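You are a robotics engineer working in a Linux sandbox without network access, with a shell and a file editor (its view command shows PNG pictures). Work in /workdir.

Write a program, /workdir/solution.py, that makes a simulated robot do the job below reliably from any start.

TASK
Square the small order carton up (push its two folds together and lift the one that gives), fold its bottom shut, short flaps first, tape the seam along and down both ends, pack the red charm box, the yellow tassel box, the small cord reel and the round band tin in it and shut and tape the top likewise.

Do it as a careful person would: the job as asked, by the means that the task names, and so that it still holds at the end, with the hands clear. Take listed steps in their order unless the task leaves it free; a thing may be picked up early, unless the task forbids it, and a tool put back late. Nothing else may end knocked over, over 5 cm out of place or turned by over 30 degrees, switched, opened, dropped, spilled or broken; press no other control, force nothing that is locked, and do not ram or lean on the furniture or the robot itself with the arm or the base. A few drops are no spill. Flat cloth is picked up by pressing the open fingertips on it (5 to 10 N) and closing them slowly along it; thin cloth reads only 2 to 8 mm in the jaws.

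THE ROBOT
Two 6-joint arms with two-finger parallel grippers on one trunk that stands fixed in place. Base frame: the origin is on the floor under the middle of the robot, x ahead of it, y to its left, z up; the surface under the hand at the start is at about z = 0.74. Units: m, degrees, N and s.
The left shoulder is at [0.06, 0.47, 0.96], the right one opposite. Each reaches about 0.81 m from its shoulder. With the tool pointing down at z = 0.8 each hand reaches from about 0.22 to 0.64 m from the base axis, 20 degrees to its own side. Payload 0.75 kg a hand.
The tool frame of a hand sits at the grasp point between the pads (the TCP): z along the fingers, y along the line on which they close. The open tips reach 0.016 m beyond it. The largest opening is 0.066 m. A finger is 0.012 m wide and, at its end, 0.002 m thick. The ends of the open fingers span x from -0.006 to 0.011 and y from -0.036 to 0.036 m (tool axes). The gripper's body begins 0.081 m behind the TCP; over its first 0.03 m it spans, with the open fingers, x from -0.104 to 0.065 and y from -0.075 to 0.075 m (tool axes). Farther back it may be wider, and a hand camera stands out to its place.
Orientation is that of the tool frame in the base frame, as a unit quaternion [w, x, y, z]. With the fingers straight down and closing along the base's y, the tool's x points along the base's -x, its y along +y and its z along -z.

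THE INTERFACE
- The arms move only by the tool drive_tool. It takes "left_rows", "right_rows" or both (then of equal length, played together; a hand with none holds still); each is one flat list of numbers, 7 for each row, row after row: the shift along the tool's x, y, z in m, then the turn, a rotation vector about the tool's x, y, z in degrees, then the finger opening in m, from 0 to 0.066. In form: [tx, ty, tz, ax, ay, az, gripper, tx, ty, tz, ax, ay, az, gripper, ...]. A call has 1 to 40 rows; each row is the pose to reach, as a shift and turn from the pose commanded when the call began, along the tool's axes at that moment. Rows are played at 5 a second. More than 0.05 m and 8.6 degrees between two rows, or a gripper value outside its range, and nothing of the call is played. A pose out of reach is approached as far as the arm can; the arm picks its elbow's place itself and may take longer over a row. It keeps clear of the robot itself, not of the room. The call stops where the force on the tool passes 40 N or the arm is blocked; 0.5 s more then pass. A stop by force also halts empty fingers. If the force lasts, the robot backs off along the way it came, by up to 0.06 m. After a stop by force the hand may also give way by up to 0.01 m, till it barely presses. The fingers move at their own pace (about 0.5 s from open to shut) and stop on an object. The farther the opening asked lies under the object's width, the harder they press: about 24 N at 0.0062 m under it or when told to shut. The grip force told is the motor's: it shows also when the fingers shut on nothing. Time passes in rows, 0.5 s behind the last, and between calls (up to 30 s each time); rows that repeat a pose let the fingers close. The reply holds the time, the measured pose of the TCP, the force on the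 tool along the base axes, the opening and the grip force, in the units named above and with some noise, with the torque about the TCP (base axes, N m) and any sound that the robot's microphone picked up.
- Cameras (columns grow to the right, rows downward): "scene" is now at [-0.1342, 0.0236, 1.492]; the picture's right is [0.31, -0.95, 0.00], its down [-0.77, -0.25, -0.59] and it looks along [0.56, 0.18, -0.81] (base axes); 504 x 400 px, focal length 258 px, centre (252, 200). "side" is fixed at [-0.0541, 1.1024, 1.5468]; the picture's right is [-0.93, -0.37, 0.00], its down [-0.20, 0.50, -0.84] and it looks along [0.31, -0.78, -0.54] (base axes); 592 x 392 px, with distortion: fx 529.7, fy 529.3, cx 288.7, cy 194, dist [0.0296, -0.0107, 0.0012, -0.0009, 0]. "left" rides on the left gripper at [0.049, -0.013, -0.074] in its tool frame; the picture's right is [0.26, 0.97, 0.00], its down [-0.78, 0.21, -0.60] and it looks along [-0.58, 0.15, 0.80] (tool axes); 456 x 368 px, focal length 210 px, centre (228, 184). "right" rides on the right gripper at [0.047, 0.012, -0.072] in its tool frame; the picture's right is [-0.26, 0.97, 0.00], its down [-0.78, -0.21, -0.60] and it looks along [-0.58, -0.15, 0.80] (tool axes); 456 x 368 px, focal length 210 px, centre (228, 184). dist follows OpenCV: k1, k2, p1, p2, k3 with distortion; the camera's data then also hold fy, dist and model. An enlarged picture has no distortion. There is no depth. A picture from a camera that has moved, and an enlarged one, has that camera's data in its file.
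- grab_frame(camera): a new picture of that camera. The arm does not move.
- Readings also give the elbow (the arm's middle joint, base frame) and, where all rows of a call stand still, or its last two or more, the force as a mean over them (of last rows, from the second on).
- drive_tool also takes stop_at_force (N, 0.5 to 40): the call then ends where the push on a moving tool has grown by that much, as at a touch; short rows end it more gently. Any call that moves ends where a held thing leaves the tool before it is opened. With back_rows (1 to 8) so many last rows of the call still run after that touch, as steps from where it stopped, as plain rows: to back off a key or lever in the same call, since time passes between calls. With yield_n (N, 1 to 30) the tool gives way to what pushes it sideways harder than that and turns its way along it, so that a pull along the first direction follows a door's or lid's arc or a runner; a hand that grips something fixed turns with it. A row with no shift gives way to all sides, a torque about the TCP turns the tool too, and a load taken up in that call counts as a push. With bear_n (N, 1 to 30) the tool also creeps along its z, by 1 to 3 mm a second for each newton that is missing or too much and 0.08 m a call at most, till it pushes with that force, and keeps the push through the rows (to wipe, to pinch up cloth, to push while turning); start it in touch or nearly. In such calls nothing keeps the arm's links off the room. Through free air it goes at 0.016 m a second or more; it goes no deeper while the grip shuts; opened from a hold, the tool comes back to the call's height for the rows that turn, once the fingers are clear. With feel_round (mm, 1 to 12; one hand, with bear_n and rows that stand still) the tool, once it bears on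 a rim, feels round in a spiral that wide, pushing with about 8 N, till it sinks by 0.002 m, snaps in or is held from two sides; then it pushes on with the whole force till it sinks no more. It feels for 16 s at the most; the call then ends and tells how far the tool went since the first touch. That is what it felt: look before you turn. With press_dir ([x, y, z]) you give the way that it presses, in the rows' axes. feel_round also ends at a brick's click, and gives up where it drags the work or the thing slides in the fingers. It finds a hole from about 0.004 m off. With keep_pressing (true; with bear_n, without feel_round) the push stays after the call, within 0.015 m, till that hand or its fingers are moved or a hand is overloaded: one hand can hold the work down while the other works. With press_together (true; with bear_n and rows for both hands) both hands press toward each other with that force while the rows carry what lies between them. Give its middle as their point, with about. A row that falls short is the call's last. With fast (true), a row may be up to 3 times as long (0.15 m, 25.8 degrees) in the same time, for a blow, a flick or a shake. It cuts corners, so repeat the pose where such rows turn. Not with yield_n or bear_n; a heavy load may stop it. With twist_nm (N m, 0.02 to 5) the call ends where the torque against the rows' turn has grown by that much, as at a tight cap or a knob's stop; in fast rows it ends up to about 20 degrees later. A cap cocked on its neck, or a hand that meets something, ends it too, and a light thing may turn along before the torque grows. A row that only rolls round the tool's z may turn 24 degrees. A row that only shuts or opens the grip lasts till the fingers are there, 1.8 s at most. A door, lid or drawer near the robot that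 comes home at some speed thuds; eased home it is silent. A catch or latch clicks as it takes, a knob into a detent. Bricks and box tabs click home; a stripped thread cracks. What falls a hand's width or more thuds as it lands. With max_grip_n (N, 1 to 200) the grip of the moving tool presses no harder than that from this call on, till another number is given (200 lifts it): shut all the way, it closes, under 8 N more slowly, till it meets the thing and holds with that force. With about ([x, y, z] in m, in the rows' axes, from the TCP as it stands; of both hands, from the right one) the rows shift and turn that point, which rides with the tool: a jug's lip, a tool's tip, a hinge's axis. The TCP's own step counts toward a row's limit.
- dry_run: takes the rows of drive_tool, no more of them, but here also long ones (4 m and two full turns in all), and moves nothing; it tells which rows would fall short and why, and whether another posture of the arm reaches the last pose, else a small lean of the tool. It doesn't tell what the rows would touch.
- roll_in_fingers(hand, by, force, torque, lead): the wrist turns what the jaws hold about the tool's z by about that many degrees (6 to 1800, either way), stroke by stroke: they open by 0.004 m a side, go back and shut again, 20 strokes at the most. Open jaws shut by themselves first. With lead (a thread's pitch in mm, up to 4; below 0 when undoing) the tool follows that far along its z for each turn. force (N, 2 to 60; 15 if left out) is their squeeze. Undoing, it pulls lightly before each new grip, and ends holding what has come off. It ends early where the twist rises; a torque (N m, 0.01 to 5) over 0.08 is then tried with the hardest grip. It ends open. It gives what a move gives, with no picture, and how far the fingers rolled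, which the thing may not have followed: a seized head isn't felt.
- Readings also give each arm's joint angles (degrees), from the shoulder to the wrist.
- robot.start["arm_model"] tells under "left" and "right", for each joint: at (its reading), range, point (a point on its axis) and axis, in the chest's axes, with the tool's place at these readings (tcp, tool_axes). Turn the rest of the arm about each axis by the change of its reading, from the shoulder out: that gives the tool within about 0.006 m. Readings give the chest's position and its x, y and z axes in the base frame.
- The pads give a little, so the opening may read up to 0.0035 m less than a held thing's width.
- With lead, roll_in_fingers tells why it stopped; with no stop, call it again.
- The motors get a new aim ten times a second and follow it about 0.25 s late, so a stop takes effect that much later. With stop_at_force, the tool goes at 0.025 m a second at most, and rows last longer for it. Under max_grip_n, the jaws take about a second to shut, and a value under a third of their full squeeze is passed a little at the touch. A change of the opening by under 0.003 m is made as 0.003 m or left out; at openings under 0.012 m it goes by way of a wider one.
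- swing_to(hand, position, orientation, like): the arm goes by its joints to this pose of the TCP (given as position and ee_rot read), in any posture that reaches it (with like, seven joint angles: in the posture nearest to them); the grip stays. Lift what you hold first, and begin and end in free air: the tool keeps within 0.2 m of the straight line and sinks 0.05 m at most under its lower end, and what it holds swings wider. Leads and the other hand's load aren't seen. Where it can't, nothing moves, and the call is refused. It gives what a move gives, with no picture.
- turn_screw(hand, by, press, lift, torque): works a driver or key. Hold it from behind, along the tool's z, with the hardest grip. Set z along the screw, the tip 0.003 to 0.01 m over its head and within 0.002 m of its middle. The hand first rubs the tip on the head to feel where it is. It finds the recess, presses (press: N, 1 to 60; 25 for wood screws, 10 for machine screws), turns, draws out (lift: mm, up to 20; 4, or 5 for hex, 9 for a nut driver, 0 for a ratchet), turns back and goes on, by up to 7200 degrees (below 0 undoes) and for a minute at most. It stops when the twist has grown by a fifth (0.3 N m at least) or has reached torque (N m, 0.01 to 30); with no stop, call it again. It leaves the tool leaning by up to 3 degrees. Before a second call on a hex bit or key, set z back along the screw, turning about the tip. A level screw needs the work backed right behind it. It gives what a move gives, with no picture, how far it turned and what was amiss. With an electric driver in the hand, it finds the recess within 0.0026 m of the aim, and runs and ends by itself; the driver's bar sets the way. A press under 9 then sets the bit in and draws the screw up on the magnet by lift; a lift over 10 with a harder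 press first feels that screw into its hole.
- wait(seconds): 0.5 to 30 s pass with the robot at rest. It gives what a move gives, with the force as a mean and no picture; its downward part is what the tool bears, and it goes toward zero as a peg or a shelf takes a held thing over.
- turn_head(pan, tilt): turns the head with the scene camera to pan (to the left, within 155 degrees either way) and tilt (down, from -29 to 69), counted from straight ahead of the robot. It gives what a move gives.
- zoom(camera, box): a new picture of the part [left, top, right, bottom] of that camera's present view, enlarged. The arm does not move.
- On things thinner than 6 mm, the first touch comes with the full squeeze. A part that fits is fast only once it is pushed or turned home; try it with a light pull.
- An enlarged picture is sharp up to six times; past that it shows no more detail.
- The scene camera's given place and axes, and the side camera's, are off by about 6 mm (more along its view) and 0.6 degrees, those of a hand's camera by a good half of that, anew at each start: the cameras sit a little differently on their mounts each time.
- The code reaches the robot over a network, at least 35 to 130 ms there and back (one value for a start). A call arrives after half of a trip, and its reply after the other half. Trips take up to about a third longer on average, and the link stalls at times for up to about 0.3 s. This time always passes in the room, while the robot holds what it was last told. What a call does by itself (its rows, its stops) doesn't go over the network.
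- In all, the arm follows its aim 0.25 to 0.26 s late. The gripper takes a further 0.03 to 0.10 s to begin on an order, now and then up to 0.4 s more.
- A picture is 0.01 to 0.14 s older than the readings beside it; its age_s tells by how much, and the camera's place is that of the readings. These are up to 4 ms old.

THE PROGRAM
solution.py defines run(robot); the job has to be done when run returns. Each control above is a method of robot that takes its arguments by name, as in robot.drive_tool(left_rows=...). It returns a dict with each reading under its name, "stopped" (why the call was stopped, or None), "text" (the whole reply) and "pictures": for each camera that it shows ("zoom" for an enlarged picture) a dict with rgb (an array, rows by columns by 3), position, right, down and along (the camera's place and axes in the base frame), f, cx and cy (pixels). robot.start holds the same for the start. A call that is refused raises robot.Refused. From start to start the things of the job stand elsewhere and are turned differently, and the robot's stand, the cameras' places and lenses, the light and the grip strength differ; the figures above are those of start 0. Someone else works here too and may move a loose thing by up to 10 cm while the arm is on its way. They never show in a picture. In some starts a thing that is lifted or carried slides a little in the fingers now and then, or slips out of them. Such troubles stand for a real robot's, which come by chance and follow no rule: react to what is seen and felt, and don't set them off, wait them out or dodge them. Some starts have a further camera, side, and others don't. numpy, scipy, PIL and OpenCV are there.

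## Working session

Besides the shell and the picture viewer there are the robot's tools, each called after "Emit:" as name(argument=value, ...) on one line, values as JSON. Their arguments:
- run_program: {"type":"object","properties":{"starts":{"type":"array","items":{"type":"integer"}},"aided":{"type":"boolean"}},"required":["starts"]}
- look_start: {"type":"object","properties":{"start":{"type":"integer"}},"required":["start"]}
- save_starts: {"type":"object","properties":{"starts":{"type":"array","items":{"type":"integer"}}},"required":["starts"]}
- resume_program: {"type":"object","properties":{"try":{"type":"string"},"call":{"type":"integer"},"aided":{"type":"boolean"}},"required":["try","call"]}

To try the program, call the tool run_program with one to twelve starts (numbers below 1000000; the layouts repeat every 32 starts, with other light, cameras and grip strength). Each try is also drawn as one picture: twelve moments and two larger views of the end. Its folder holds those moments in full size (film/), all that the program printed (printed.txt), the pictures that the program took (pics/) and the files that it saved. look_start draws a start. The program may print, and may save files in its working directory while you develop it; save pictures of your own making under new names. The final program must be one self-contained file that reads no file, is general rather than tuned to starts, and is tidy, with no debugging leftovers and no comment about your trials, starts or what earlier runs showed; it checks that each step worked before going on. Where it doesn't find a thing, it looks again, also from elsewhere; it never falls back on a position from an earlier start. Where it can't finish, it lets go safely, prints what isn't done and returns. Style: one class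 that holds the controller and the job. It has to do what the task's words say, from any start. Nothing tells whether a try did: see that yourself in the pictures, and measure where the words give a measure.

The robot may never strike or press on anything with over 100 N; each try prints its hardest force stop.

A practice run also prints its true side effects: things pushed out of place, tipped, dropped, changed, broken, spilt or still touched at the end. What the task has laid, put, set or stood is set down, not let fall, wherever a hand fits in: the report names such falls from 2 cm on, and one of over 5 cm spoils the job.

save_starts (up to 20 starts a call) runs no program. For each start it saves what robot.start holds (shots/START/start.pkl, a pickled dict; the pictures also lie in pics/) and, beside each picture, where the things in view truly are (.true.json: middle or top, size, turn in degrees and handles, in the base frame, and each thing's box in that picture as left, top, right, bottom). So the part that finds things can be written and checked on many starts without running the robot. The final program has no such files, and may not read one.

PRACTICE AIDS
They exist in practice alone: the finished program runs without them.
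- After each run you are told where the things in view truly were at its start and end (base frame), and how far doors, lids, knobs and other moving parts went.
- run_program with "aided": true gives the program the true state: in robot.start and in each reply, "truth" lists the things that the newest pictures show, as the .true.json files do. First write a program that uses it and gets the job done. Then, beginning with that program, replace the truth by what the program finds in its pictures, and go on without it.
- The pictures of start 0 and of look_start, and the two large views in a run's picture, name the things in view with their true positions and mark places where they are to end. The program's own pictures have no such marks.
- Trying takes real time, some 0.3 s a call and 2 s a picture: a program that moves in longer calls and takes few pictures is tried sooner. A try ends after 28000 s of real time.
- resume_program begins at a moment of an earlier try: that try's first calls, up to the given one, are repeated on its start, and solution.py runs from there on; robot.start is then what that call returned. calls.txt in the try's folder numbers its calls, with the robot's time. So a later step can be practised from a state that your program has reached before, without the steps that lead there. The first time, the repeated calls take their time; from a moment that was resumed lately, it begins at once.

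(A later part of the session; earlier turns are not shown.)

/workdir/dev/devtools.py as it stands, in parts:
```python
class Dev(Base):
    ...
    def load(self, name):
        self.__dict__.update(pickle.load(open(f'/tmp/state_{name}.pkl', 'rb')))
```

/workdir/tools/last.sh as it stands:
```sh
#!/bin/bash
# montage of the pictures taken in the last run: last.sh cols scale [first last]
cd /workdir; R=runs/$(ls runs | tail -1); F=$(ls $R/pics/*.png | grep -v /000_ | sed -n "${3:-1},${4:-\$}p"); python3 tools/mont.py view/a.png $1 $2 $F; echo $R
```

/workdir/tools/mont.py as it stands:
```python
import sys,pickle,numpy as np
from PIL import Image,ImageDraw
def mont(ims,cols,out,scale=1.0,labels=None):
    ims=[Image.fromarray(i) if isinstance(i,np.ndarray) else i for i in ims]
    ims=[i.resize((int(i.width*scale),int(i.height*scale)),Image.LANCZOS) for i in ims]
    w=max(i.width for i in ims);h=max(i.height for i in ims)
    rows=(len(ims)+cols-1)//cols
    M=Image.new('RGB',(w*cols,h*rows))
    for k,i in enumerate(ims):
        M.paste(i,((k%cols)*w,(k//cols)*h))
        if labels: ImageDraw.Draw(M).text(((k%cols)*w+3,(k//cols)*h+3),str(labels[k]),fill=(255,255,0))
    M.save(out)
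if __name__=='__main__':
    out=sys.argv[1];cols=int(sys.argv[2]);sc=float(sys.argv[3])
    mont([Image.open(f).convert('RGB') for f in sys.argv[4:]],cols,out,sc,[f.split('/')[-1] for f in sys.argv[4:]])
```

Emit:
run_program(starts=[0], aided=true)

```text
start 0: the program ran to its end; ended at 34 s after 32 calls; force stops 0; side effects: order carton left bottom is still touched; order gun is still touched; picture: runs/012_start0/film.png
truly, at the start (base frame, m): small order carton middle [0.432, 0.135, 0.742], turned -90.0 degrees; red charm box middle [0.384, 0.394, 0.758], turned -149.0 degrees; small order carton inside top [0.387, 0.135, 0.828], turned -90.0 degrees; yellow tassel box middle [0.562, 0.394, 0.756], turned 148.0 degrees; small cord reel middle [0.285, -0.196, 0.759], turned 19.0 degrees; round band tin middle [0.524, -0.213, 0.755], turned 101.0 degrees; small order carton left bottom flap middle [0.342, 0.17, 0.749], turned to 0.0 degrees (shut 90.0, open 0.0); small order carton left wall middle [0.432, 0.17, 0.749], turned to 2.0 degrees (shut 90.0, open 0.0); small order carton front bottom flap middle [0.338, 0.135, 0.742], turned to 0.0 degrees (shut 90.0, open 0.0); small order carton back bottom flap middle [0.338, -0.035, 0.752], turned to 0.0 degrees (shut 90.0, open 0.0); small order carton left top flap middle [0.522, 0.17, 0.749], turned to 0.0 degrees (shut 90.0, open 0.0); small order carton back wall middle [0.432, -0.035, 0.752], turned to 178.0 degrees (shut 90.0, open 0.0); small order carton front top flap middle [0.526, 0.135, 0.742], turned to 0.0 degrees (shut 90.0, open 0.0); small order carton back top flap middle [0.526, -0.035, 0.752], turned to 0.0 degrees (shut 90.0, open 0.0)
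truly, at the end (base frame, m): small order carton middle [0.432, 0.135, 0.742], turned -90.0 degrees; red charm box middle [0.384, 0.394, 0.758], turned -149.0 degrees; small order carton inside top [0.388, 0.135, 0.828], turned -90.0 degrees; yellow tassel box middle [0.562, 0.394, 0.756], turned 148.0 degrees; small cord reel middle [0.285, -0.196, 0.759], turned 19.0 degrees; small order carton left bottom flap middle [0.342, 0.17, 0.748], turned to 0.3 degrees (shut 90.0, open 0.0); small order carton front bottom flap middle [0.339, 0.135, 0.742], turned to -0.0 degrees (shut 90.0, open 0.0); small order carton left wall middle [0.432, 0.17, 0.749], turned to 2.0 degrees (shut 90.0, open 0.0); red tape gun middle [0.365, 0.004, 0.933], turned 66.0 degrees; small order carton left top flap middle [0.522, 0.17, 0.749], turned to 0.0 degrees (shut 90.0, open 0.0); small order carton front top flap middle [0.526, 0.134, 0.742], turned to 0.0 degrees (shut 90.0, open 0.0); small order carton back bottom flap middle [0.338, -0.035, 0.751], turned to 0.4 degrees (shut 90.0, open 0.0); small order carton back wall middle [0.432, -0.035, 0.752], turned to 178.0 degrees (shut 90.0, open 0.0); small order carton back top flap middle [0.526, -0.035, 0.751], turned to 0.4 degrees (shut 90.0, open 0.0)
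truly, parts that move: small order carton left bottom flap turns from 90 (shut) to 0 (open) degrees: 0 at the start, 0 to 0.3 on the way, 0.3 at the end; small order carton left wall turns from 90 (shut) to 0 (open) degrees: 2 at the start, 2 to 2 on the way, 2 at the end; small order carton front bottom flap turns from 90 (shut) to 0 (open) degrees: 0 at the start, 0 to 0 on the way, -0 at the end; small order carton back bottom flap turns from 90 (shut) to 0 (open) degrees: 0 at the start, 0 to 0.4 on the way, 0.4 at the end; small order carton left top flap turns from 90 (shut) to 0 (open) degrees: 0 at the start, 0 to 0 on the way, 0 at the end; small order carton back wall turns from 90 (shut) to 0 (open) degrees: 178 at the start, 178 to 178 on the way, 178 at the end; small order carton front top flap turns from 90 (shut) to 0 (open) degrees: 0 at the start, 0 to 0 on the way, 0 at the end; small order carton back top flap turns from 90 (shut) to 0 (open) degrees: 0 at the start, 0 to 0.4 on the way, 0.4 at the end
[8|10s] at: R [0.407,-0.36,0.763] e[-1,4,-3] r[1,0,0] F[0,0,0] g50.0
[9|11s] shut: R [0.406,-0.36,0.763] e[-2,4,-3] r[1,0,0] F[0,-1,0] g22.2
24.2
[11|14s] lift: R [0.404,-0.36,0.855] e[-5,-1,-10] r[0,2,0] F[0,0,-5] g21.8
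[-0.09, 0.05, 0.0]
     bB0 fB0 lB0 bT0 fT0 lT0 bW178 lW2 rW2 carton[0.432, 0.135, 0.742]y-90.0t0 gun[0.457, -0.335, 0.831]y8.0t27
[13|18s] up: R [0.464,-0.028,1.008] e[-3,-2,-7] r[-1,1,0] F[-2,-1,-3] g21.8
[30.9, 34.8, 0.0, 88.0, 107.2, 64.4, 34.9]
[14|20s] hold: L [0.363,0.197,0.766] e[0,0,0] r[0,0,0] F[-2,2,7] g49.6 STOP row 6 (left hand): the force on the tool changed by as much as was asked; the comman
[15|21s] hold: L [0.363,0.196,0.766] e[0,-1,10] r[0,0,0] F[-8,7,19] g48.4
     bB0 fB-0 lB0.3 rB-0 bT0 fT0 lT0 bW178 lW2 carton[0.432, 0.135, 0.742]y-90.0t0 gun[0.498, -0.004, 0.96]y55.0t115
[19|25s] touch: R [0.464,-0.028,0.95] e[0,0,0] r[0,0,0] F[1,0,0] g21.8 STOP row 15 (right hand): the force on the tool changed by as much as was asked; the comm
     bB0 fB-0 lB0.3 bT0.4 fT0 lT0 bW178 lW2 carton[0.432, 0.135, 0.742]y-90.0t0 gun[0.5, -0.002, 0.905]y56.0t117
saved a at call 20
[21|27s] pull: R [0.437,-0.029,0.94] e[2,-1,-2] r[0,0,0] F[3,2,-1] g21.8
[23|28s] pull: R [0.398,-0.029,0.94] e[3,-1,-2] r[-1,1,0] F[3,3,-2] g21.8
[25|31s] pull: R [0.337,-0.028,0.94] e[3,0,-2] r[-1,0,0] F[2,1,-1] g21.8
     bB0.4 fB-0 lB0.3 bT0.4 fT0 lT0 bW178 lW2 carton[0.432, 0.135, 0.742]y-90.0t0 gun[0.373, 0.006, 0.897]y64.0t124
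[29|33s] raise: R [0.332,-0.029,0.978] e[-2,-1,-14] r[-2,2,0] F[0,1,-7] g21.6
     bB0.4 fB-0 lB0.3 bT0.4 fT0 lT0 bW178 lW2 carton[0.432, 0.135, 0.742]y-90.0t0 gun[0.365, 0.004, 0.933]y66.0t123
saved b at call 32
```

```bash
cd /workdir; tools/last.sh 4 0.85
```

```text
runs/012_start0
```

View /workdir/view/a.png

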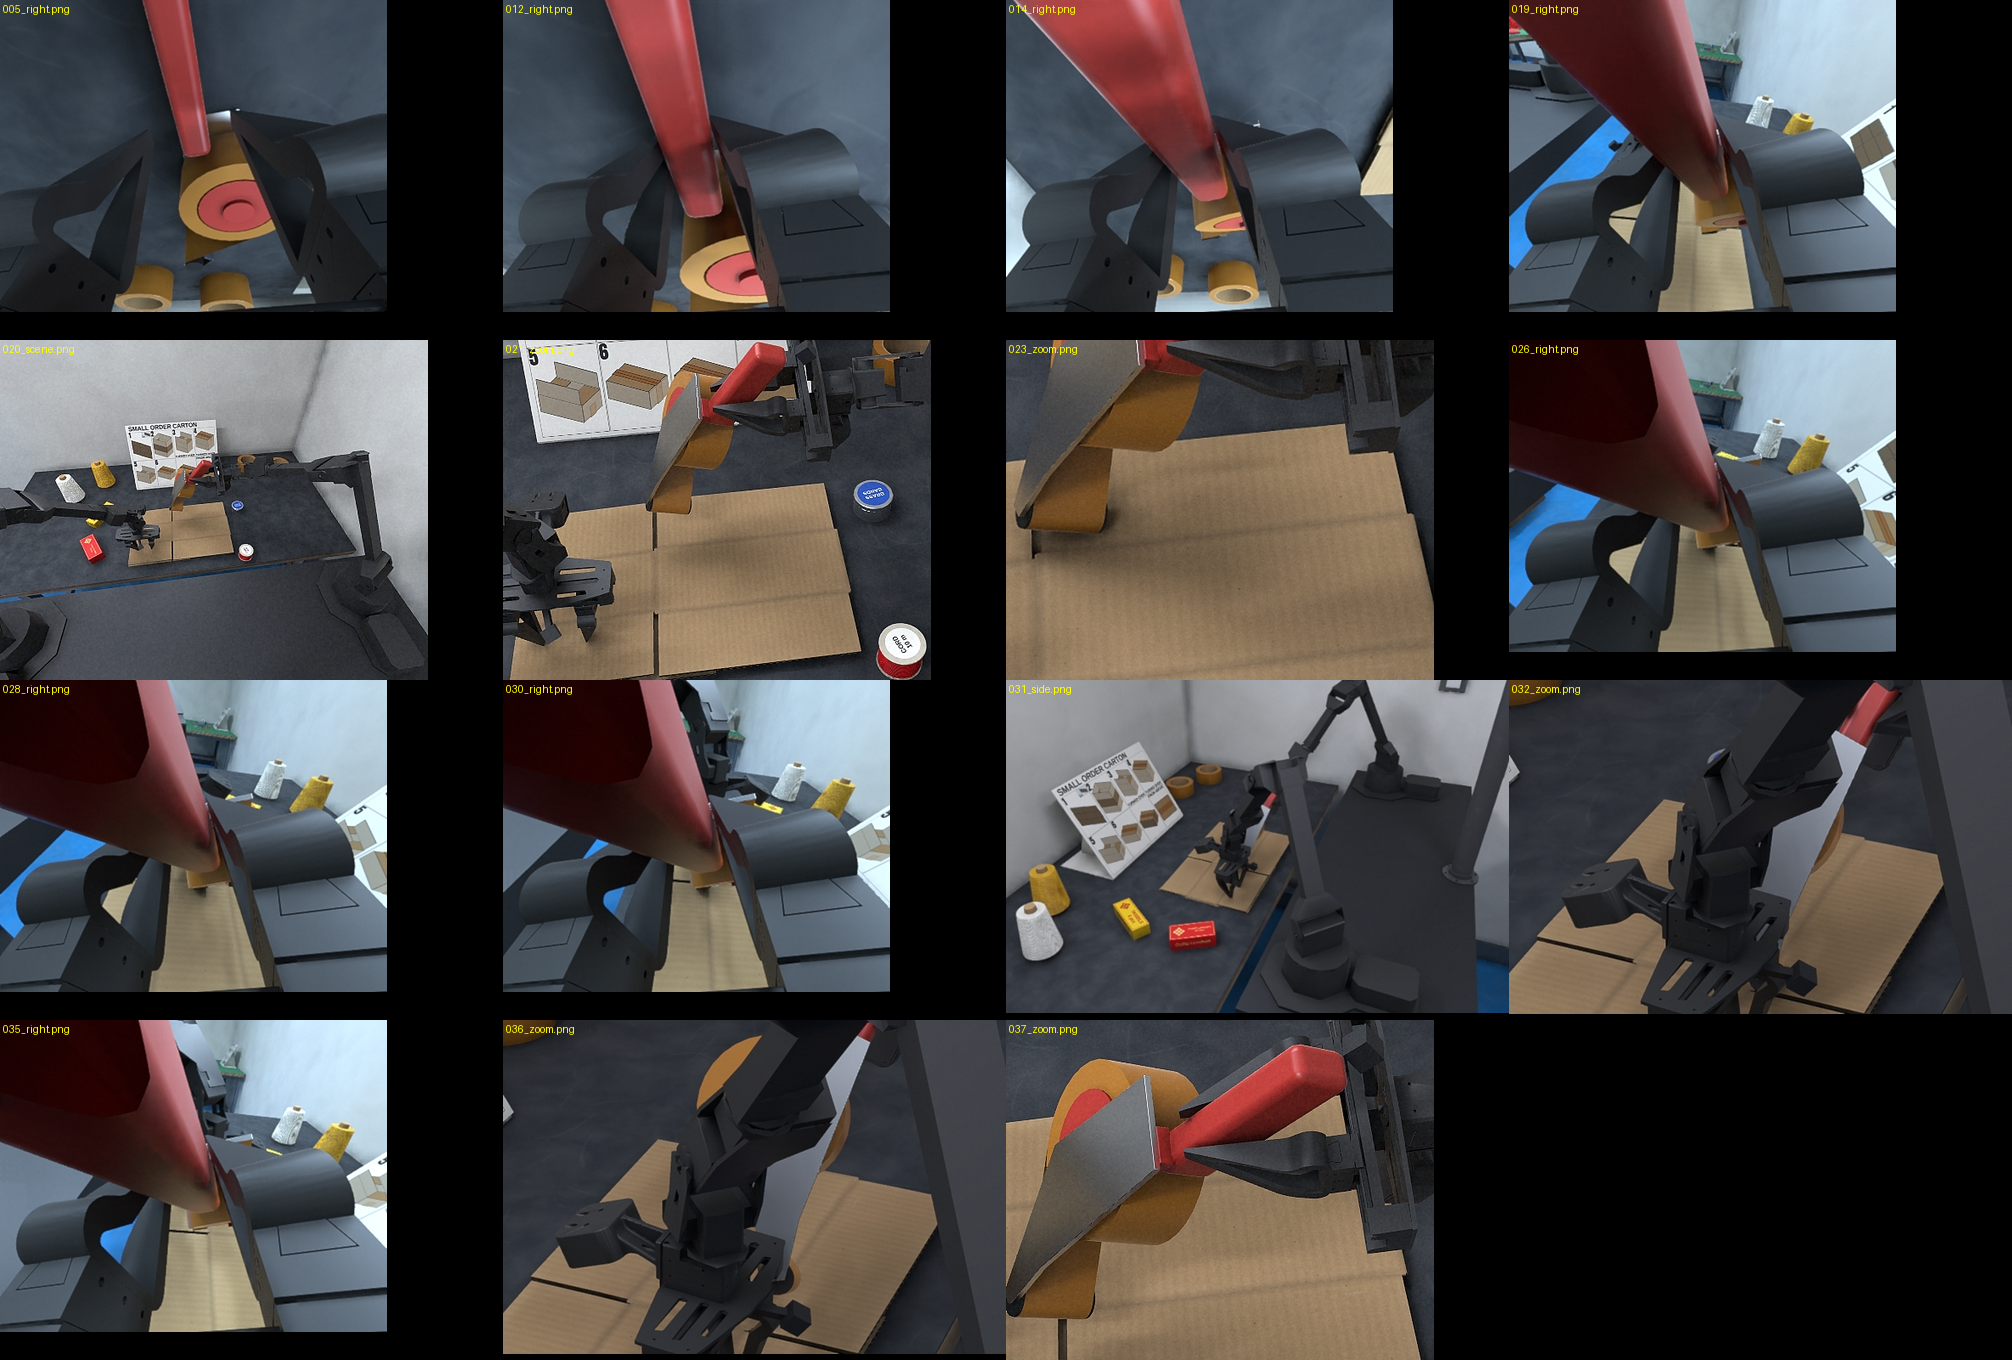

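```bash
cd /workdir; ls; cat dev/base.py; cat dev/devtools.py; cat mk.sh
```

```text
__pycache__
dev
mk.sh
pics
runs
shots
solution.py
start0
tools
view
import numpy as np, json, time, os, pickle
from scipy.spatial.transform import Rotation as Rot
import cv2

HANDS = ('left', 'right')
SIDE = {'left': 1.0, 'right': -1.0}
TABLE = 0.74
OPEN = 0.066
X, Y, Z = np.eye(3)


def vec(*a):
    return np.array(a, float)


def unit(v):
    v = np.asarray(v, float)
    return v / np.linalg.norm(v)


def turn(axis, deg):
    return Rot.from_rotvec(unit(axis) * np.radians(deg)).as_matrix()


def rotvec(R):
    return np.degrees(Rot.from_matrix(R).as_rotvec())


def frame(z, y):
    """Tool orientation with the fingers along z, closing as nearly along y as possible."""
    z = unit(z)
    y = unit(np.asarray(y, float) - z * (z @ y))
    return np.column_stack([np.cross(y, z), y, z])


DOWN = frame(-Z, Y)


def ik(hand, p, R):
    """Joint angles (degrees) of the elbow-up posture, None when out of reach."""
    w = p - 0.2 * R[:, 2] - vec(0.06, 0.47 * SIDE[hand], 0.96)
    az = np.degrees(np.arctan2(w[1], w[0]))
    r = np.hypot(w[0], w[1]); d = np.hypot(r, w[2]); a, b = 0.3058, 0.3
    if d >= a + b or d < 0.05:
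        return None
    e = np.degrees(np.arccos((d * d - a * a - b * b) / (2 * a * b)))
    up = np.degrees(np.arctan2(r, w[2]) - np.arccos((a * a + d * d - b * b) / (2 * a * d)))
    F = turn(Z, az) @ turn(Y, up + e)
    M = F.T @ R
    q5 = np.degrees(np.arccos(np.clip(M[2, 2], -1, 1)))
    q4 = np.degrees(np.arctan2(M[1, 2], M[0, 2]))
    if abs(q4) > 90:
        q4, q5 = q4 - 180 * np.sign(q4), -q5
    N = (turn(Z, q4) @ turn(Y, q5)).T @ M
    return vec(az, up - 11.3, e + 11.3, q4, q5, np.degrees(np.arctan2(N[1, 0], N[0, 0])))


class Base:
    def __init__(self, robot):
        self.robot = robot
        self.now = robot.start
        self.calls = 0
        self.cmd = {h: self.pose(h) for h in HANDS}
        self.gap = {h: min(OPEN, max(0.0, self.now[h + '_finger_gap'])) for h in HANDS}

    def call(self, name, **kw):
        r = getattr(self.robot, name)(**kw)
        self.calls += 1
        if 'left_position' in r:
            self.now = r
        return r

    def pose(self, hand):
        w, x, y, z = self.now[hand + '_ee_rot']
        return np.array(self.now[hand + '_position'], float), Rot.from_quat([x, y, z, w]).as_matrix()

    def force(self, hand):
        return np.array(self.now[hand + '_force'], float)

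    def play(self, tracks, **kw):
        """Plays rows given as absolute (position, orientation, opening); returns why it stopped."""
        n = max(len(t) for t in tracks.values())
        for i in range(0, n, 40):
            args, last = dict(kw), {}
            for h, t in tracks.items():
                p0, R0 = self.cmd[h]
                rows = []
                for k in range(i, min(i + 40, n)):
                    p, R, g = last[h] = t[min(k, len(t) - 1)]
                    rows += [*(R0.T @ (p - p0)), *rotvec(R0.T @ R), min(OPEN, max(0.0, g))]
                args[h + '_rows'] = [round(float(v), 5) for v in rows]
            r = self.call('drive_tool', **args)
            for h, (p, R, g) in last.items():
                self.cmd[h], self.gap[h] = (p, R), g
                if r['stopped']:
                    self.cmd[h] = self.pose(h)
            if r['stopped']:
                return r['stopped']
        return None

    def go(self, step=0.035, deg=7.0, hold=0, left=None, right=None, **kw):
        """Moves through waypoints (position, orientation[, opening]); None keeps a part as it is."""
        ways = {h: ([w] if isinstance(w, tuple) else list(w)) for h, w in (('left', left), ('right', right)) if w is not None}
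        at = {h: (*self.cmd[h], self.gap[h]) for h in ways}
        tracks = {h: [] for h in ways}
        for k in range(max(len(w) for w in ways.values())):
            to = {}
            for h, w in ways.items():
                w = (*w[min(k, len(w) - 1)], None)[:3]
                to[h] = tuple(b if a is None else a for a, b in zip(w, at[h]))
            n = max(max(np.linalg.norm(to[h][0] - at[h][0]) / step,
                        np.linalg.norm(rotvec(at[h][1].T @ to[h][1])) / deg) for h in ways)
            n = max(1, int(np.ceil(n - 1e-6)))
            for h in ways:
                rv = np.radians(rotvec(at[h][1].T @ to[h][1]))
                for s in np.arange(1, n + 1) / n:
                    tracks[h].append((at[h][0] + s * (to[h][0] - at[h][0]),
                                      at[h][1] @ Rot.from_rotvec(s * rv).as_matrix(), to[h][2]))
            at = to
        for h in ways:
            tracks[h] += [tracks[h][-1]] * hold
        return self.play(tracks, **kw)

    def settle(self, targets, tol=0.0015, tries=3):
        """Corrects the commands till the measured poses meet the targets."""
        for _ in range(tries):
            moves = {}
            for h, (p, R) in targets.items():
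                q, S = self.pose(h)
                if np.linalg.norm(p - q) > tol or np.linalg.norm(rotvec(R @ S.T)) > 1.0:
                    moves[h] = (self.cmd[h][0] + p - q, R @ S.T @ self.cmd[h][1])
            if not moves:
                return
            self.go(**moves)

    def grab(self, cam):
        r = self.call('grab_frame', camera=cam)
        self.note(r)
        return r['pictures'][cam]

    def zoom(self, cam, box):
        r = self.call('zoom', camera=cam, box=[int(round(v)) for v in box])
        self.note(r)
        return r['pictures']['zoom']

    def note(self, r):
        pass


def project(pic, P):
    d = np.asarray(P, float) - pic['position']
    z = d @ pic['along']
    return np.stack([pic['cx'] + pic['f'] * (d @ pic['right']) / z, pic['cy'] + pic['f'] * (d @ pic['down']) / z], -1)

class Dev(Base):
    def __init__(self, robot):
        super().__init__(robot)
        self.T = {}
        self.views = dict(robot.start.get('pictures') or {})
        self.note(robot.start)
        self.t0 = time.time()

    def note(self, r):
        self.seen = {t['name'].replace('small order carton ', ''): t for t in r.get('truth') or []}
        self.T.update(self.seen)

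    def st(self, tag, hands=HANDS):
        s = f'[{self.calls}|{self.now["t"]:.0f}s] {tag}:'
        for h in hands:
            p, R = self.pose(h)
            s += f' {h[0].upper()} {np.round(p,3).tolist()} e{np.round((p-self.cmd[h][0])*1000).astype(int).tolist()} r{np.round(rotvec(R@self.cmd[h][1].T)).astype(int).tolist()} F{np.round(self.force(h)).astype(int).tolist()} g{self.now[h+"_finger_gap"]*1000:.1f}'
        if self.now.get('stopped'): s += ' STOP ' + str(self.now['stopped'])[11:95]
        for l in self.now['text'].split('\n'):
            if 'sound' in l.lower() or 'heard' in l.lower(): s += ' ' + l
        print(s.replace(', ', ','))

    def angles(self):
        a = ' '.join(n[0] + n.split()[1][0].upper() + '%.4g' % t['now'] for n, t in sorted(self.seen.items(), key=lambda e: e[0].split()[1:] + [e[0]]) if 'now' in t and len(n.split()) > 1)
        b = ' '.join(f"{n.split()[-1]}{t.get('centre', t.get('top'))}y{t.get('yaw')}t{t.get('tilt')}" for n, t in self.seen.items() if n in ('small order carton', 'red tape gun'))
        print('    ', a, b)

    def peek(self, cam, P, half):
        if cam not in self.views: self.views[cam] = self.grab(cam)
        p = self.views[cam]
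        u, v = project(p, P)
        h = half * p['f'] / ((np.asarray(P) - p['position']) @ p['along'])
        H, W = p['rgb'].shape[:2]
        k = H / W
        h = min(h, W / 2)
        u = np.clip(u, h, W - h); v = np.clip(v, h * k, H - h * k)
        return self.zoom(cam, [u - h, v - h * k, u + h, v + h * k])

    def save(self, name):
        pickle.dump({k: v for k, v in self.__dict__.items() if k not in ('robot', 'now')}, open(f'/tmp/state_{name}.pkl', 'wb'))
        print('saved', name, 'at call', self.calls)

    def load(self, name):
        self.__dict__.update(pickle.load(open(f'/tmp/state_{name}.pkl', 'rb')))
#!/bin/bash
cd /workdir; cat dev/base.py dev/devtools.py "$@" > solution.py; python3 -m py_compile solution.py
```

```bash
cd /workdir; cat dev/e1.py; echo ------; cat dev/e2.py; echo -----; cat tools/last.sh; cat tools/mont.py; cat tools/rect.py; ls runs; ls runs/012_start0
```

```text
def tipped(tip, R):
    return tip - 0.016 * R[:, 2]

def run(robot):
    j = Dev(robot)
    x0 = 0.445
    RL = lambda t: turn(X, -t) @ frame(-Z, X)
    RR = lambda t: turn(X, t) @ frame(-Z, -X)
    g = 0.05
    L = lambda y, z, t=16: (tipped(vec(x0, y, z), RL(t)), RL(t), g)
    Rr = lambda y, z, t=45: (tipped(vec(x0, y, z), RR(t)), RR(t), g)
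    j.cmd['left']=(vec(.434,.225,.757),RL(16)); j.cmd['right']=(vec(.428,-.120,.806),RR(45))
    def arc(th, r, t): return Rr(0.015 - r*np.cos(np.radians(th)) , .745 + r*np.sin(np.radians(th)), t)
    def look(): j.peek('scene', [x0,0.1,0.85], 0.33); j.angles()
    j.go(step=0.008, right=arc(30,.15,50), left=L(.24,.742,22)); j.st('30'); look()
    j.go(step=0.012, right=[arc(45,.15,60)], left=L(.25,.745,35)); j.st('45'); look()
    j.go(step=0.015, right=[arc(60,.15,70)], left=L(.252,.748,45)); j.st('60'); look()
    j.go(step=0.015, right=[arc(60,.15,70)], left=[L(.258,.76,50),L(.245,.79,65)]); j.st('60'); look()
    j.go(step=0.015, right=[arc(75,.15,75),arc(90,.15,80)], left=L(.255,.80,75)); j.st('90'); look()
    j.save('a')
    j.go(step=0.015, right=[arc(70,.17,75),arc(50,.21,70)]); j.st('back'); look()
    j.call('wait', seconds=10); look()
    print(time.time()-j.t0)
------

def gunR(t, lean):
    a=np.radians(lean); u=-(Z*np.cos(a)+t*np.sin(a)); w=np.cross(Z,t); return np.column_stack([u,np.cross(w,u),w])
GRIP=vec(-.088-.107,-.026+.062,-.004)
def toolR(G): return frame(-G[:,2], G[:,1])
def run(robot):
    j = Dev(robot)
    j.call('turn_head', pan=-8, tilt=48); j.views={}
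    G=turn(Z,5); roller=vec(.461,-.338,.769)+G@vec(.1415,-.053,0)
    p=roller+G@GRIP; R=toolR(G)
    j.go(left=(vec(.36,.2,.9),DOWN,.05), right=[(vec(.33,-.3,1.0),R,.05),(p+Z*.06,R)])
    j.settle({'right':(p+Z*.05,R)}); j.grab('right')
    j.go(step=.02,right=(j.cmd['right'][0]-Z*.05,None)); j.settle({'right':(p,R)}); j.st('at',['right'])
    j.go(right=(None,None,0.0),hold=3); j.st('shut',['right']); print(j.now['right_gripper_force']); j.grab('right')
    j.go(step=.02,right=(p+Z*.1,None),hold=3); j.st('lift',['right']); print(j.now['right_moment']); j.grab('right'); j.angles()
    t=-X
    G1=gunR(t,20); R1=toolR(G1); r0=vec(.5,-.03,.82)
    Rm=turn(X,45)@R
    j.go(right=[(vec(.38,-.2,1.02),Rm),(vec(.42,-.1,1.06),turn(Y,30)@turn(X,80)@R),(r0+G1@GRIP,R1)],left=(vec(.36,.2,.78),None)); j.st('up',['right']); print(j.now['right_joint angles'])
    j.go(step=.005,stop_at_force=8,left=(vec(.36,.2,.74),None)); j.st('hold',['left'])
    j.go(left=(j.cmd['left'][0]-Z*.01,None)); j.st('hold',['left'])
    j.grab('right'); j.peek('scene',[.45,0,.87],.25); j.angles()
    j.go(step=.005,stop_at_force=5,right=(j.cmd['right'][0]-Z*.09,None)); j.st('touch',['right'])
    j.peek('scene',[.48,-.03,.8],.13); j.angles()
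    j.save('a')
    c=j.cmd['right'][0]-Z*.008
    for d in (.03,.07,.13):
        j.go(step=.008,right=(c+t*d,None)); j.st('pull',['right']); j.grab('right')
    j.peek('side',[.43,-.03,.8],.2); j.angles()
    j.go(step=.008,right=(c+t*d+Z*.05,None)); j.st('raise',['right']); j.grab('right')
    j.peek('side',[.43,-.03,.8],.2); j.peek('scene',[.45,-.03,.8],.15); j.angles()
    j.save('b')
-----
#!/bin/bash
# montage of the pictures taken in the last run: last.sh cols scale [first last]
cd /workdir; R=runs/$(ls runs | tail -1); F=$(ls $R/pics/*.png | grep -v /000_ | sed -n "${3:-1},${4:-\$}p"); python3 tools/mont.py view/a.png $1 $2 $F; echo $R
import sys,pickle,numpy as np
from PIL import Image,ImageDraw
def mont(ims,cols,out,scale=1.0,labels=None):
    ims=[Image.fromarray(i) if isinstance(i,np.ndarray) else i for i in ims]
    ims=[i.resize((int(i.width*scale),int(i.height*scale)),Image.LANCZOS) for i in ims]
    w=max(i.width for i in ims);h=max(i.height for i in ims)
    rows=(len(ims)+cols-1)//cols
    M=Image.new('RGB',(w*cols,h*rows))
    for k,i in enumerate(ims):
        M.paste(i,((k%cols)*w,(k//cols)*h))
        if labels: ImageDraw.Draw(M).text(((k%cols)*w+3,(k//cols)*h+3),str(labels[k]),fill=(255,255,0))
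    M.save(out)
if __name__=='__main__':
    out=sys.argv[1];cols=int(sys.argv[2]);sc=float(sys.argv[3])
    mont([Image.open(f).convert('RGB') for f in sys.argv[4:]],cols,out,sc,[f.split('/')[-1] for f in sys.argv[4:]])
import json,numpy as np,cv2
from PIL import Image
def loadpic(f):
    p={k:(np.array(v) if isinstance(v,list) else v) for k,v in json.load(open(f.replace('.png','.json'))).items()}
    p['rgb']=np.array(Image.open(f).convert('RGB'));return p
def project(pic, P):
    d = np.asarray(P, float) - pic['position']; z = d @ pic['along']
    return np.stack([pic['cx'] + pic['f'] * (d @ pic['right']) / z, pic['cy'] + pic['f'] * (d @ pic['down']) / z], -1)
def rect(p,O,u,v,ur,vr,res,grid=0.02):
    U,V=np.meshgrid(np.arange(*ur,res),np.arange(vr[1],vr[0],-res))
    q=project(p,np.array(O)+U[...,None]*u+V[...,None]*v).astype(np.float32)-0.5
    im=cv2.remap(p['rgb'],q[...,0],q[...,1],cv2.INTER_CUBIC)
    g=im.copy()
    for a in np.arange(np.ceil(ur[0]/grid),ur[1]/grid)*grid:
        x=int((a-ur[0])/res);cv2.line(g,(x,0),(x,im.shape[0]),(0,255,0),1);cv2.putText(im,'%d'%round(a*1000),(x,10),0,.35,(255,255,0))
    for a in np.arange(np.ceil(vr[0]/grid),vr[1]/grid)*grid:
        y=int((vr[1]-a)/res);cv2.line(g,(0,y),(im.shape[1],y),(0,255,0),1);cv2.putText(im,'%d'%round(a*1000),(0,y),0,.35,(255,255,0))
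    return cv2.addWeighted(im,.8,g,.2,0)
003_start1
004_start1
005_start0
006_start0
007_start0
008_start0
009_start0
010_start0
011_start0
012_start0
calls.txt
film
film.png
pics
printed.txt
solution.py
```

View /workdir/start0/pics/000_scene.png

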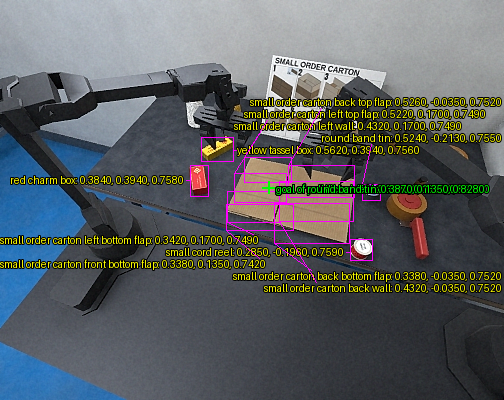

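View /workdir/start0/pics/000_side.png

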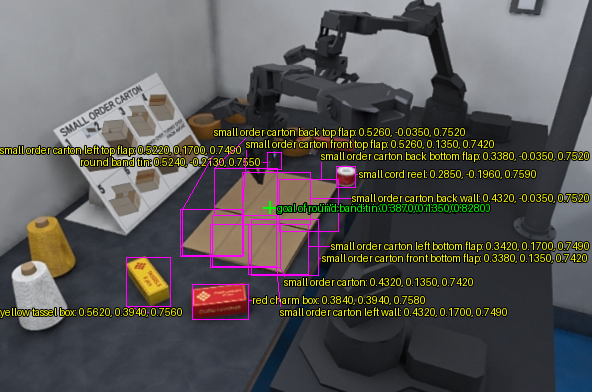

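```bash
cd /workdir; ls shots/0; python3 - <<'E'
import json,glob
for f in glob.glob('shots/0/**/*scene*.true.json',recursive=True):
    d=json.load(open(f))
    for t in (d if isinstance(d,list) else d.get('things',d)):
        print(t)
E
cat runs/012_start0/printed.txt | cut -c1-260; cat runs/012_start0/calls.txt | cut -c1-100
```

```text
pics
start.pkl
{'name': 'small order carton', 'centre': [0.432, 0.135, 0.742], 'size': [0.24, 0.101, 0.004], 'yaw': -90.0, 'tilt': 0, 'foot_top_z': [0.74, 0.743]}
{'name': 'red charm box', 'centre': [0.384, 0.394, 0.758], 'size': [0.11, 0.052, 0.036], 'yaw': -149.0, 'tilt': 0, 'foot_top_z': [0.74, 0.776], 'box': [190, 165, 208, 196]}
{'name': 'small order carton inside', 'top': [0.387, 0.135, 0.828], 'size': [0.228, 0.158], 'yaw': -90.0}
{'name': 'yellow tassel box', 'centre': [0.562, 0.394, 0.756], 'size': [0.125, 0.045, 0.032], 'yaw': 148.0, 'tilt': 0, 'foot_top_z': [0.74, 0.772], 'box': [201, 137, 233, 161]}
{'name': 'small cord reel', 'centre': [0.285, -0.196, 0.759], 'size': [0.054, 0.054, 0.038], 'yaw': 19.0, 'tilt': 0, 'foot_top_z': [0.74, 0.778], 'box': [350, 239, 372, 260]}
{'name': 'round band tin', 'centre': [0.524, -0.213, 0.755], 'size': [0.054, 0.054, 0.03], 'yaw': 101.0, 'tilt': 0, 'foot_top_z': [0.74, 0.77], 'box': [362, 184, 380, 200]}
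{'name': 'small order carton left bottom flap', 'centre': [0.342, 0.17, 0.749], 'handles': [[0.307, 0.143, 0.75]], 'moves': 'turns', 'axis': [0.0, -1.0, 0.03], 'pivot': [0.385, 0.17, 0.749], 'now': 0.0, 'shut_open': [90.0, 0.0], 'box': [227, 191, 279, 222]}
{'name': 'small order carton left wall', 'centre': [0.432, 0.17, 0.749], 'moves': 'turns', 'axis': [-1.0, 0.0, 0.0], 'pivot': [0.432, 0.085, 0.75], 'now': 2.0, 'shut_open': [90.0, 0.0], 'box': [234, 173, 286, 202]}
{'name': 'small order carton front bottom flap', 'centre': [0.338, 0.135, 0.742], 'handles': [[0.303, 0.174, 0.742]], 'moves': 'turns', 'axis': [0.0, 1.0, 0.0], 'pivot': [0.381, 0.135, 0.742], 'now': 0.0, 'shut_open': [90.0, 0.0], 'box': [226, 204, 293, 230]}
{'name': 'small order carton back bottom flap', 'centre': [0.338, -0.035, 0.752], 'handles': [[0.303, -0.074, 0.752]], 'moves': 'turns', 'axis': [0.0, -1.0, 0.0], 'pivot': [0.381, -0.035, 0.752], 'now': 0.0, 'shut_open': [90.0, 0.0], 'box': [274, 203, 349, 243]}
{'name': 'small order carton left top flap', 'centre': [0.522, 0.17, 0.749], 'handles': [[0.557, 0.17, 0.749]], 'moves': 'turns', 'axis': [0.0, 1.0, -0.03], 'pivot': [0.479, 0.17, 0.749], 'now': 0.0, 'shut_open': [90.0, 0.0], 'box': [244, 157, 291, 182]}
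{'name': 'small order carton back wall', 'centre': [0.432, -0.035, 0.752], 'moves': 'turns', 'axis': [-1.0, 0.0, 0.0], 'pivot': [0.432, -0.155, 0.75], 'now': 178.0, 'shut_open': [90.0, 0.0], 'box': [279, 181, 353, 221]}
{'name': 'small order carton front top flap', 'centre': [0.526, 0.135, 0.742], 'handles': [[0.561, 0.135, 0.742]], 'moves': 'turns', 'axis': [0.0, -1.0, 0.0], 'pivot': [0.483, 0.135, 0.742], 'now': 0.0, 'shut_open': [90.0, 0.0]}
{'name': 'small order carton back top flap', 'centre': [0.526, -0.035, 0.752], 'handles': [[0.561, -0.035, 0.752]], 'moves': 'turns', 'axis': [0.0, 1.0, 0.0], 'pivot': [0.483, -0.035, 0.752], 'now': 0.0, 'shut_open': [90.0, 0.0], 'box': [288, 165, 354, 197]}
[8|10s] at: R [0.407,-0.36,0.763] e[-1,4,-3] r[1,0,0] F[0,0,0] g50.0
[9|11s] shut: R [0.406,-0.36,0.763] e[-2,4,-3] r[1,0,0] F[0,-1,0] g22.2
24.2
[11|14s] lift: R [0.404,-0.36,0.855] e[-5,-1,-10] r[0,2,0] F[0,0,-5] g21.8
[-0.09, 0.05, 0.0]
     bB0 fB0 lB0 bT0 fT0 lT0 bW178 lW2 rW2 carton[0.432, 0.135, 0.742]y-90.0t0 gun[0.457, -0.335, 0.831]y8.0t27
[13|18s] up: R [0.464,-0.028,1.008] e[-3,-2,-7] r[-1,1,0] F[-2,-1,-3] g21.8
[30.9, 34.8, 0.0, 88.0, 107.2, 64.4, 34.9]
[14|20s] hold: L [0.363,0.197,0.766] e[0,0,0] r[0,0,0] F[-2,2,7] g49.6 STOP row 6 (left hand): the force on the tool changed by as much as was asked; the comman
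[15|21s] hold: L [0.363,0.196,0.766] e[0,-1,10] r[0,0,0] F[-8,7,19] g48.4
     bB0 fB-0 lB0.3 rB-0 bT0 fT0 lT0 bW178 lW2 carton[0.432, 0.135, 0.742]y-90.0t0 gun[0.498, -0.004, 0.96]y55.0t115
[19|25s] touch: R [0.464,-0.028,0.95] e[0,0,0] r[0,0,0] F[1,0,0] g21.8 STOP row 15 (right hand): the force on the tool changed by as much as was asked; the comm
     bB0 fB-0 lB0.3 bT0.4 fT0 lT0 bW178 lW2 carton[0.432, 0.135, 0.742]y-90.0t0 gun[0.5, -0.002, 0.905]y56.0t117
saved a at call 20
[21|27s] pull: R [0.437,-0.029,0.94] e[2,-1,-2] r[0,0,0] F[3,2,-1] g21.8
[23|28s] pull: R [0.398,-0.029,0.94] e[3,-1,-2] r[-1,1,0] F[3,3,-2] g21.8
[25|31s] pull: R [0.337,-0.028,0.94] e[3,0,-2] r[-1,0,0] F[2,1,-1] g21.8
     bB0.4 fB-0 lB0.3 bT0.4 fT0 lT0 bW178 lW2 carton[0.432, 0.135, 0.742]y-90.0t0 gun[0.373, 0.006, 0.897]y64.0t124
[29|33s] raise: R [0.332,-0.029,0.978] e[-2,-1,-14] r[-2,2,0] F[0,1,-7] g21.6
     bB0.4 fB-0 lB0.3 bT0.4 fT0 lT0 bW178 lW2 carton[0.432, 0.135, 0.742]y-90.0t0 gun[0.365, 0.004, 0.933]y66.0t123
saved b at call 32
1 1.4 s turn_head
2 5.0 s drive_tool
3 5.8 s drive_tool
4 5.9 s grab_frame
5 7.2 s drive_tool
6 8.0 s drive_tool
7 8.8 s drive_tool
8 9.6 s drive_tool
9 11.2 s drive_tool
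10 11.3 s grab_frame
11 13.6 s drive_tool
12 13.7 s grab_frame
13 18.5 s drive_tool
14 20.4 s drive_tool
15 21.2 s drive_tool
16 21.3 s grab_frame
17 21.4 s grab_frame
18 21.6 s zoom
19 25.2 s drive_tool
20 25.3 s zoom
21 26.8 s drive_tool
22 26.9 s grab_frame
23 28.5 s drive_tool
24 28.6 s grab_frame
25 30.9 s drive_tool
26 31.0 s grab_frame
27 31.1 s grab_frame
28 31.2 s zoom
29 33.3 s drive_tool
30 33.4 s grab_frame
31 33.5 s zoom
32 33.6 s zoom
```

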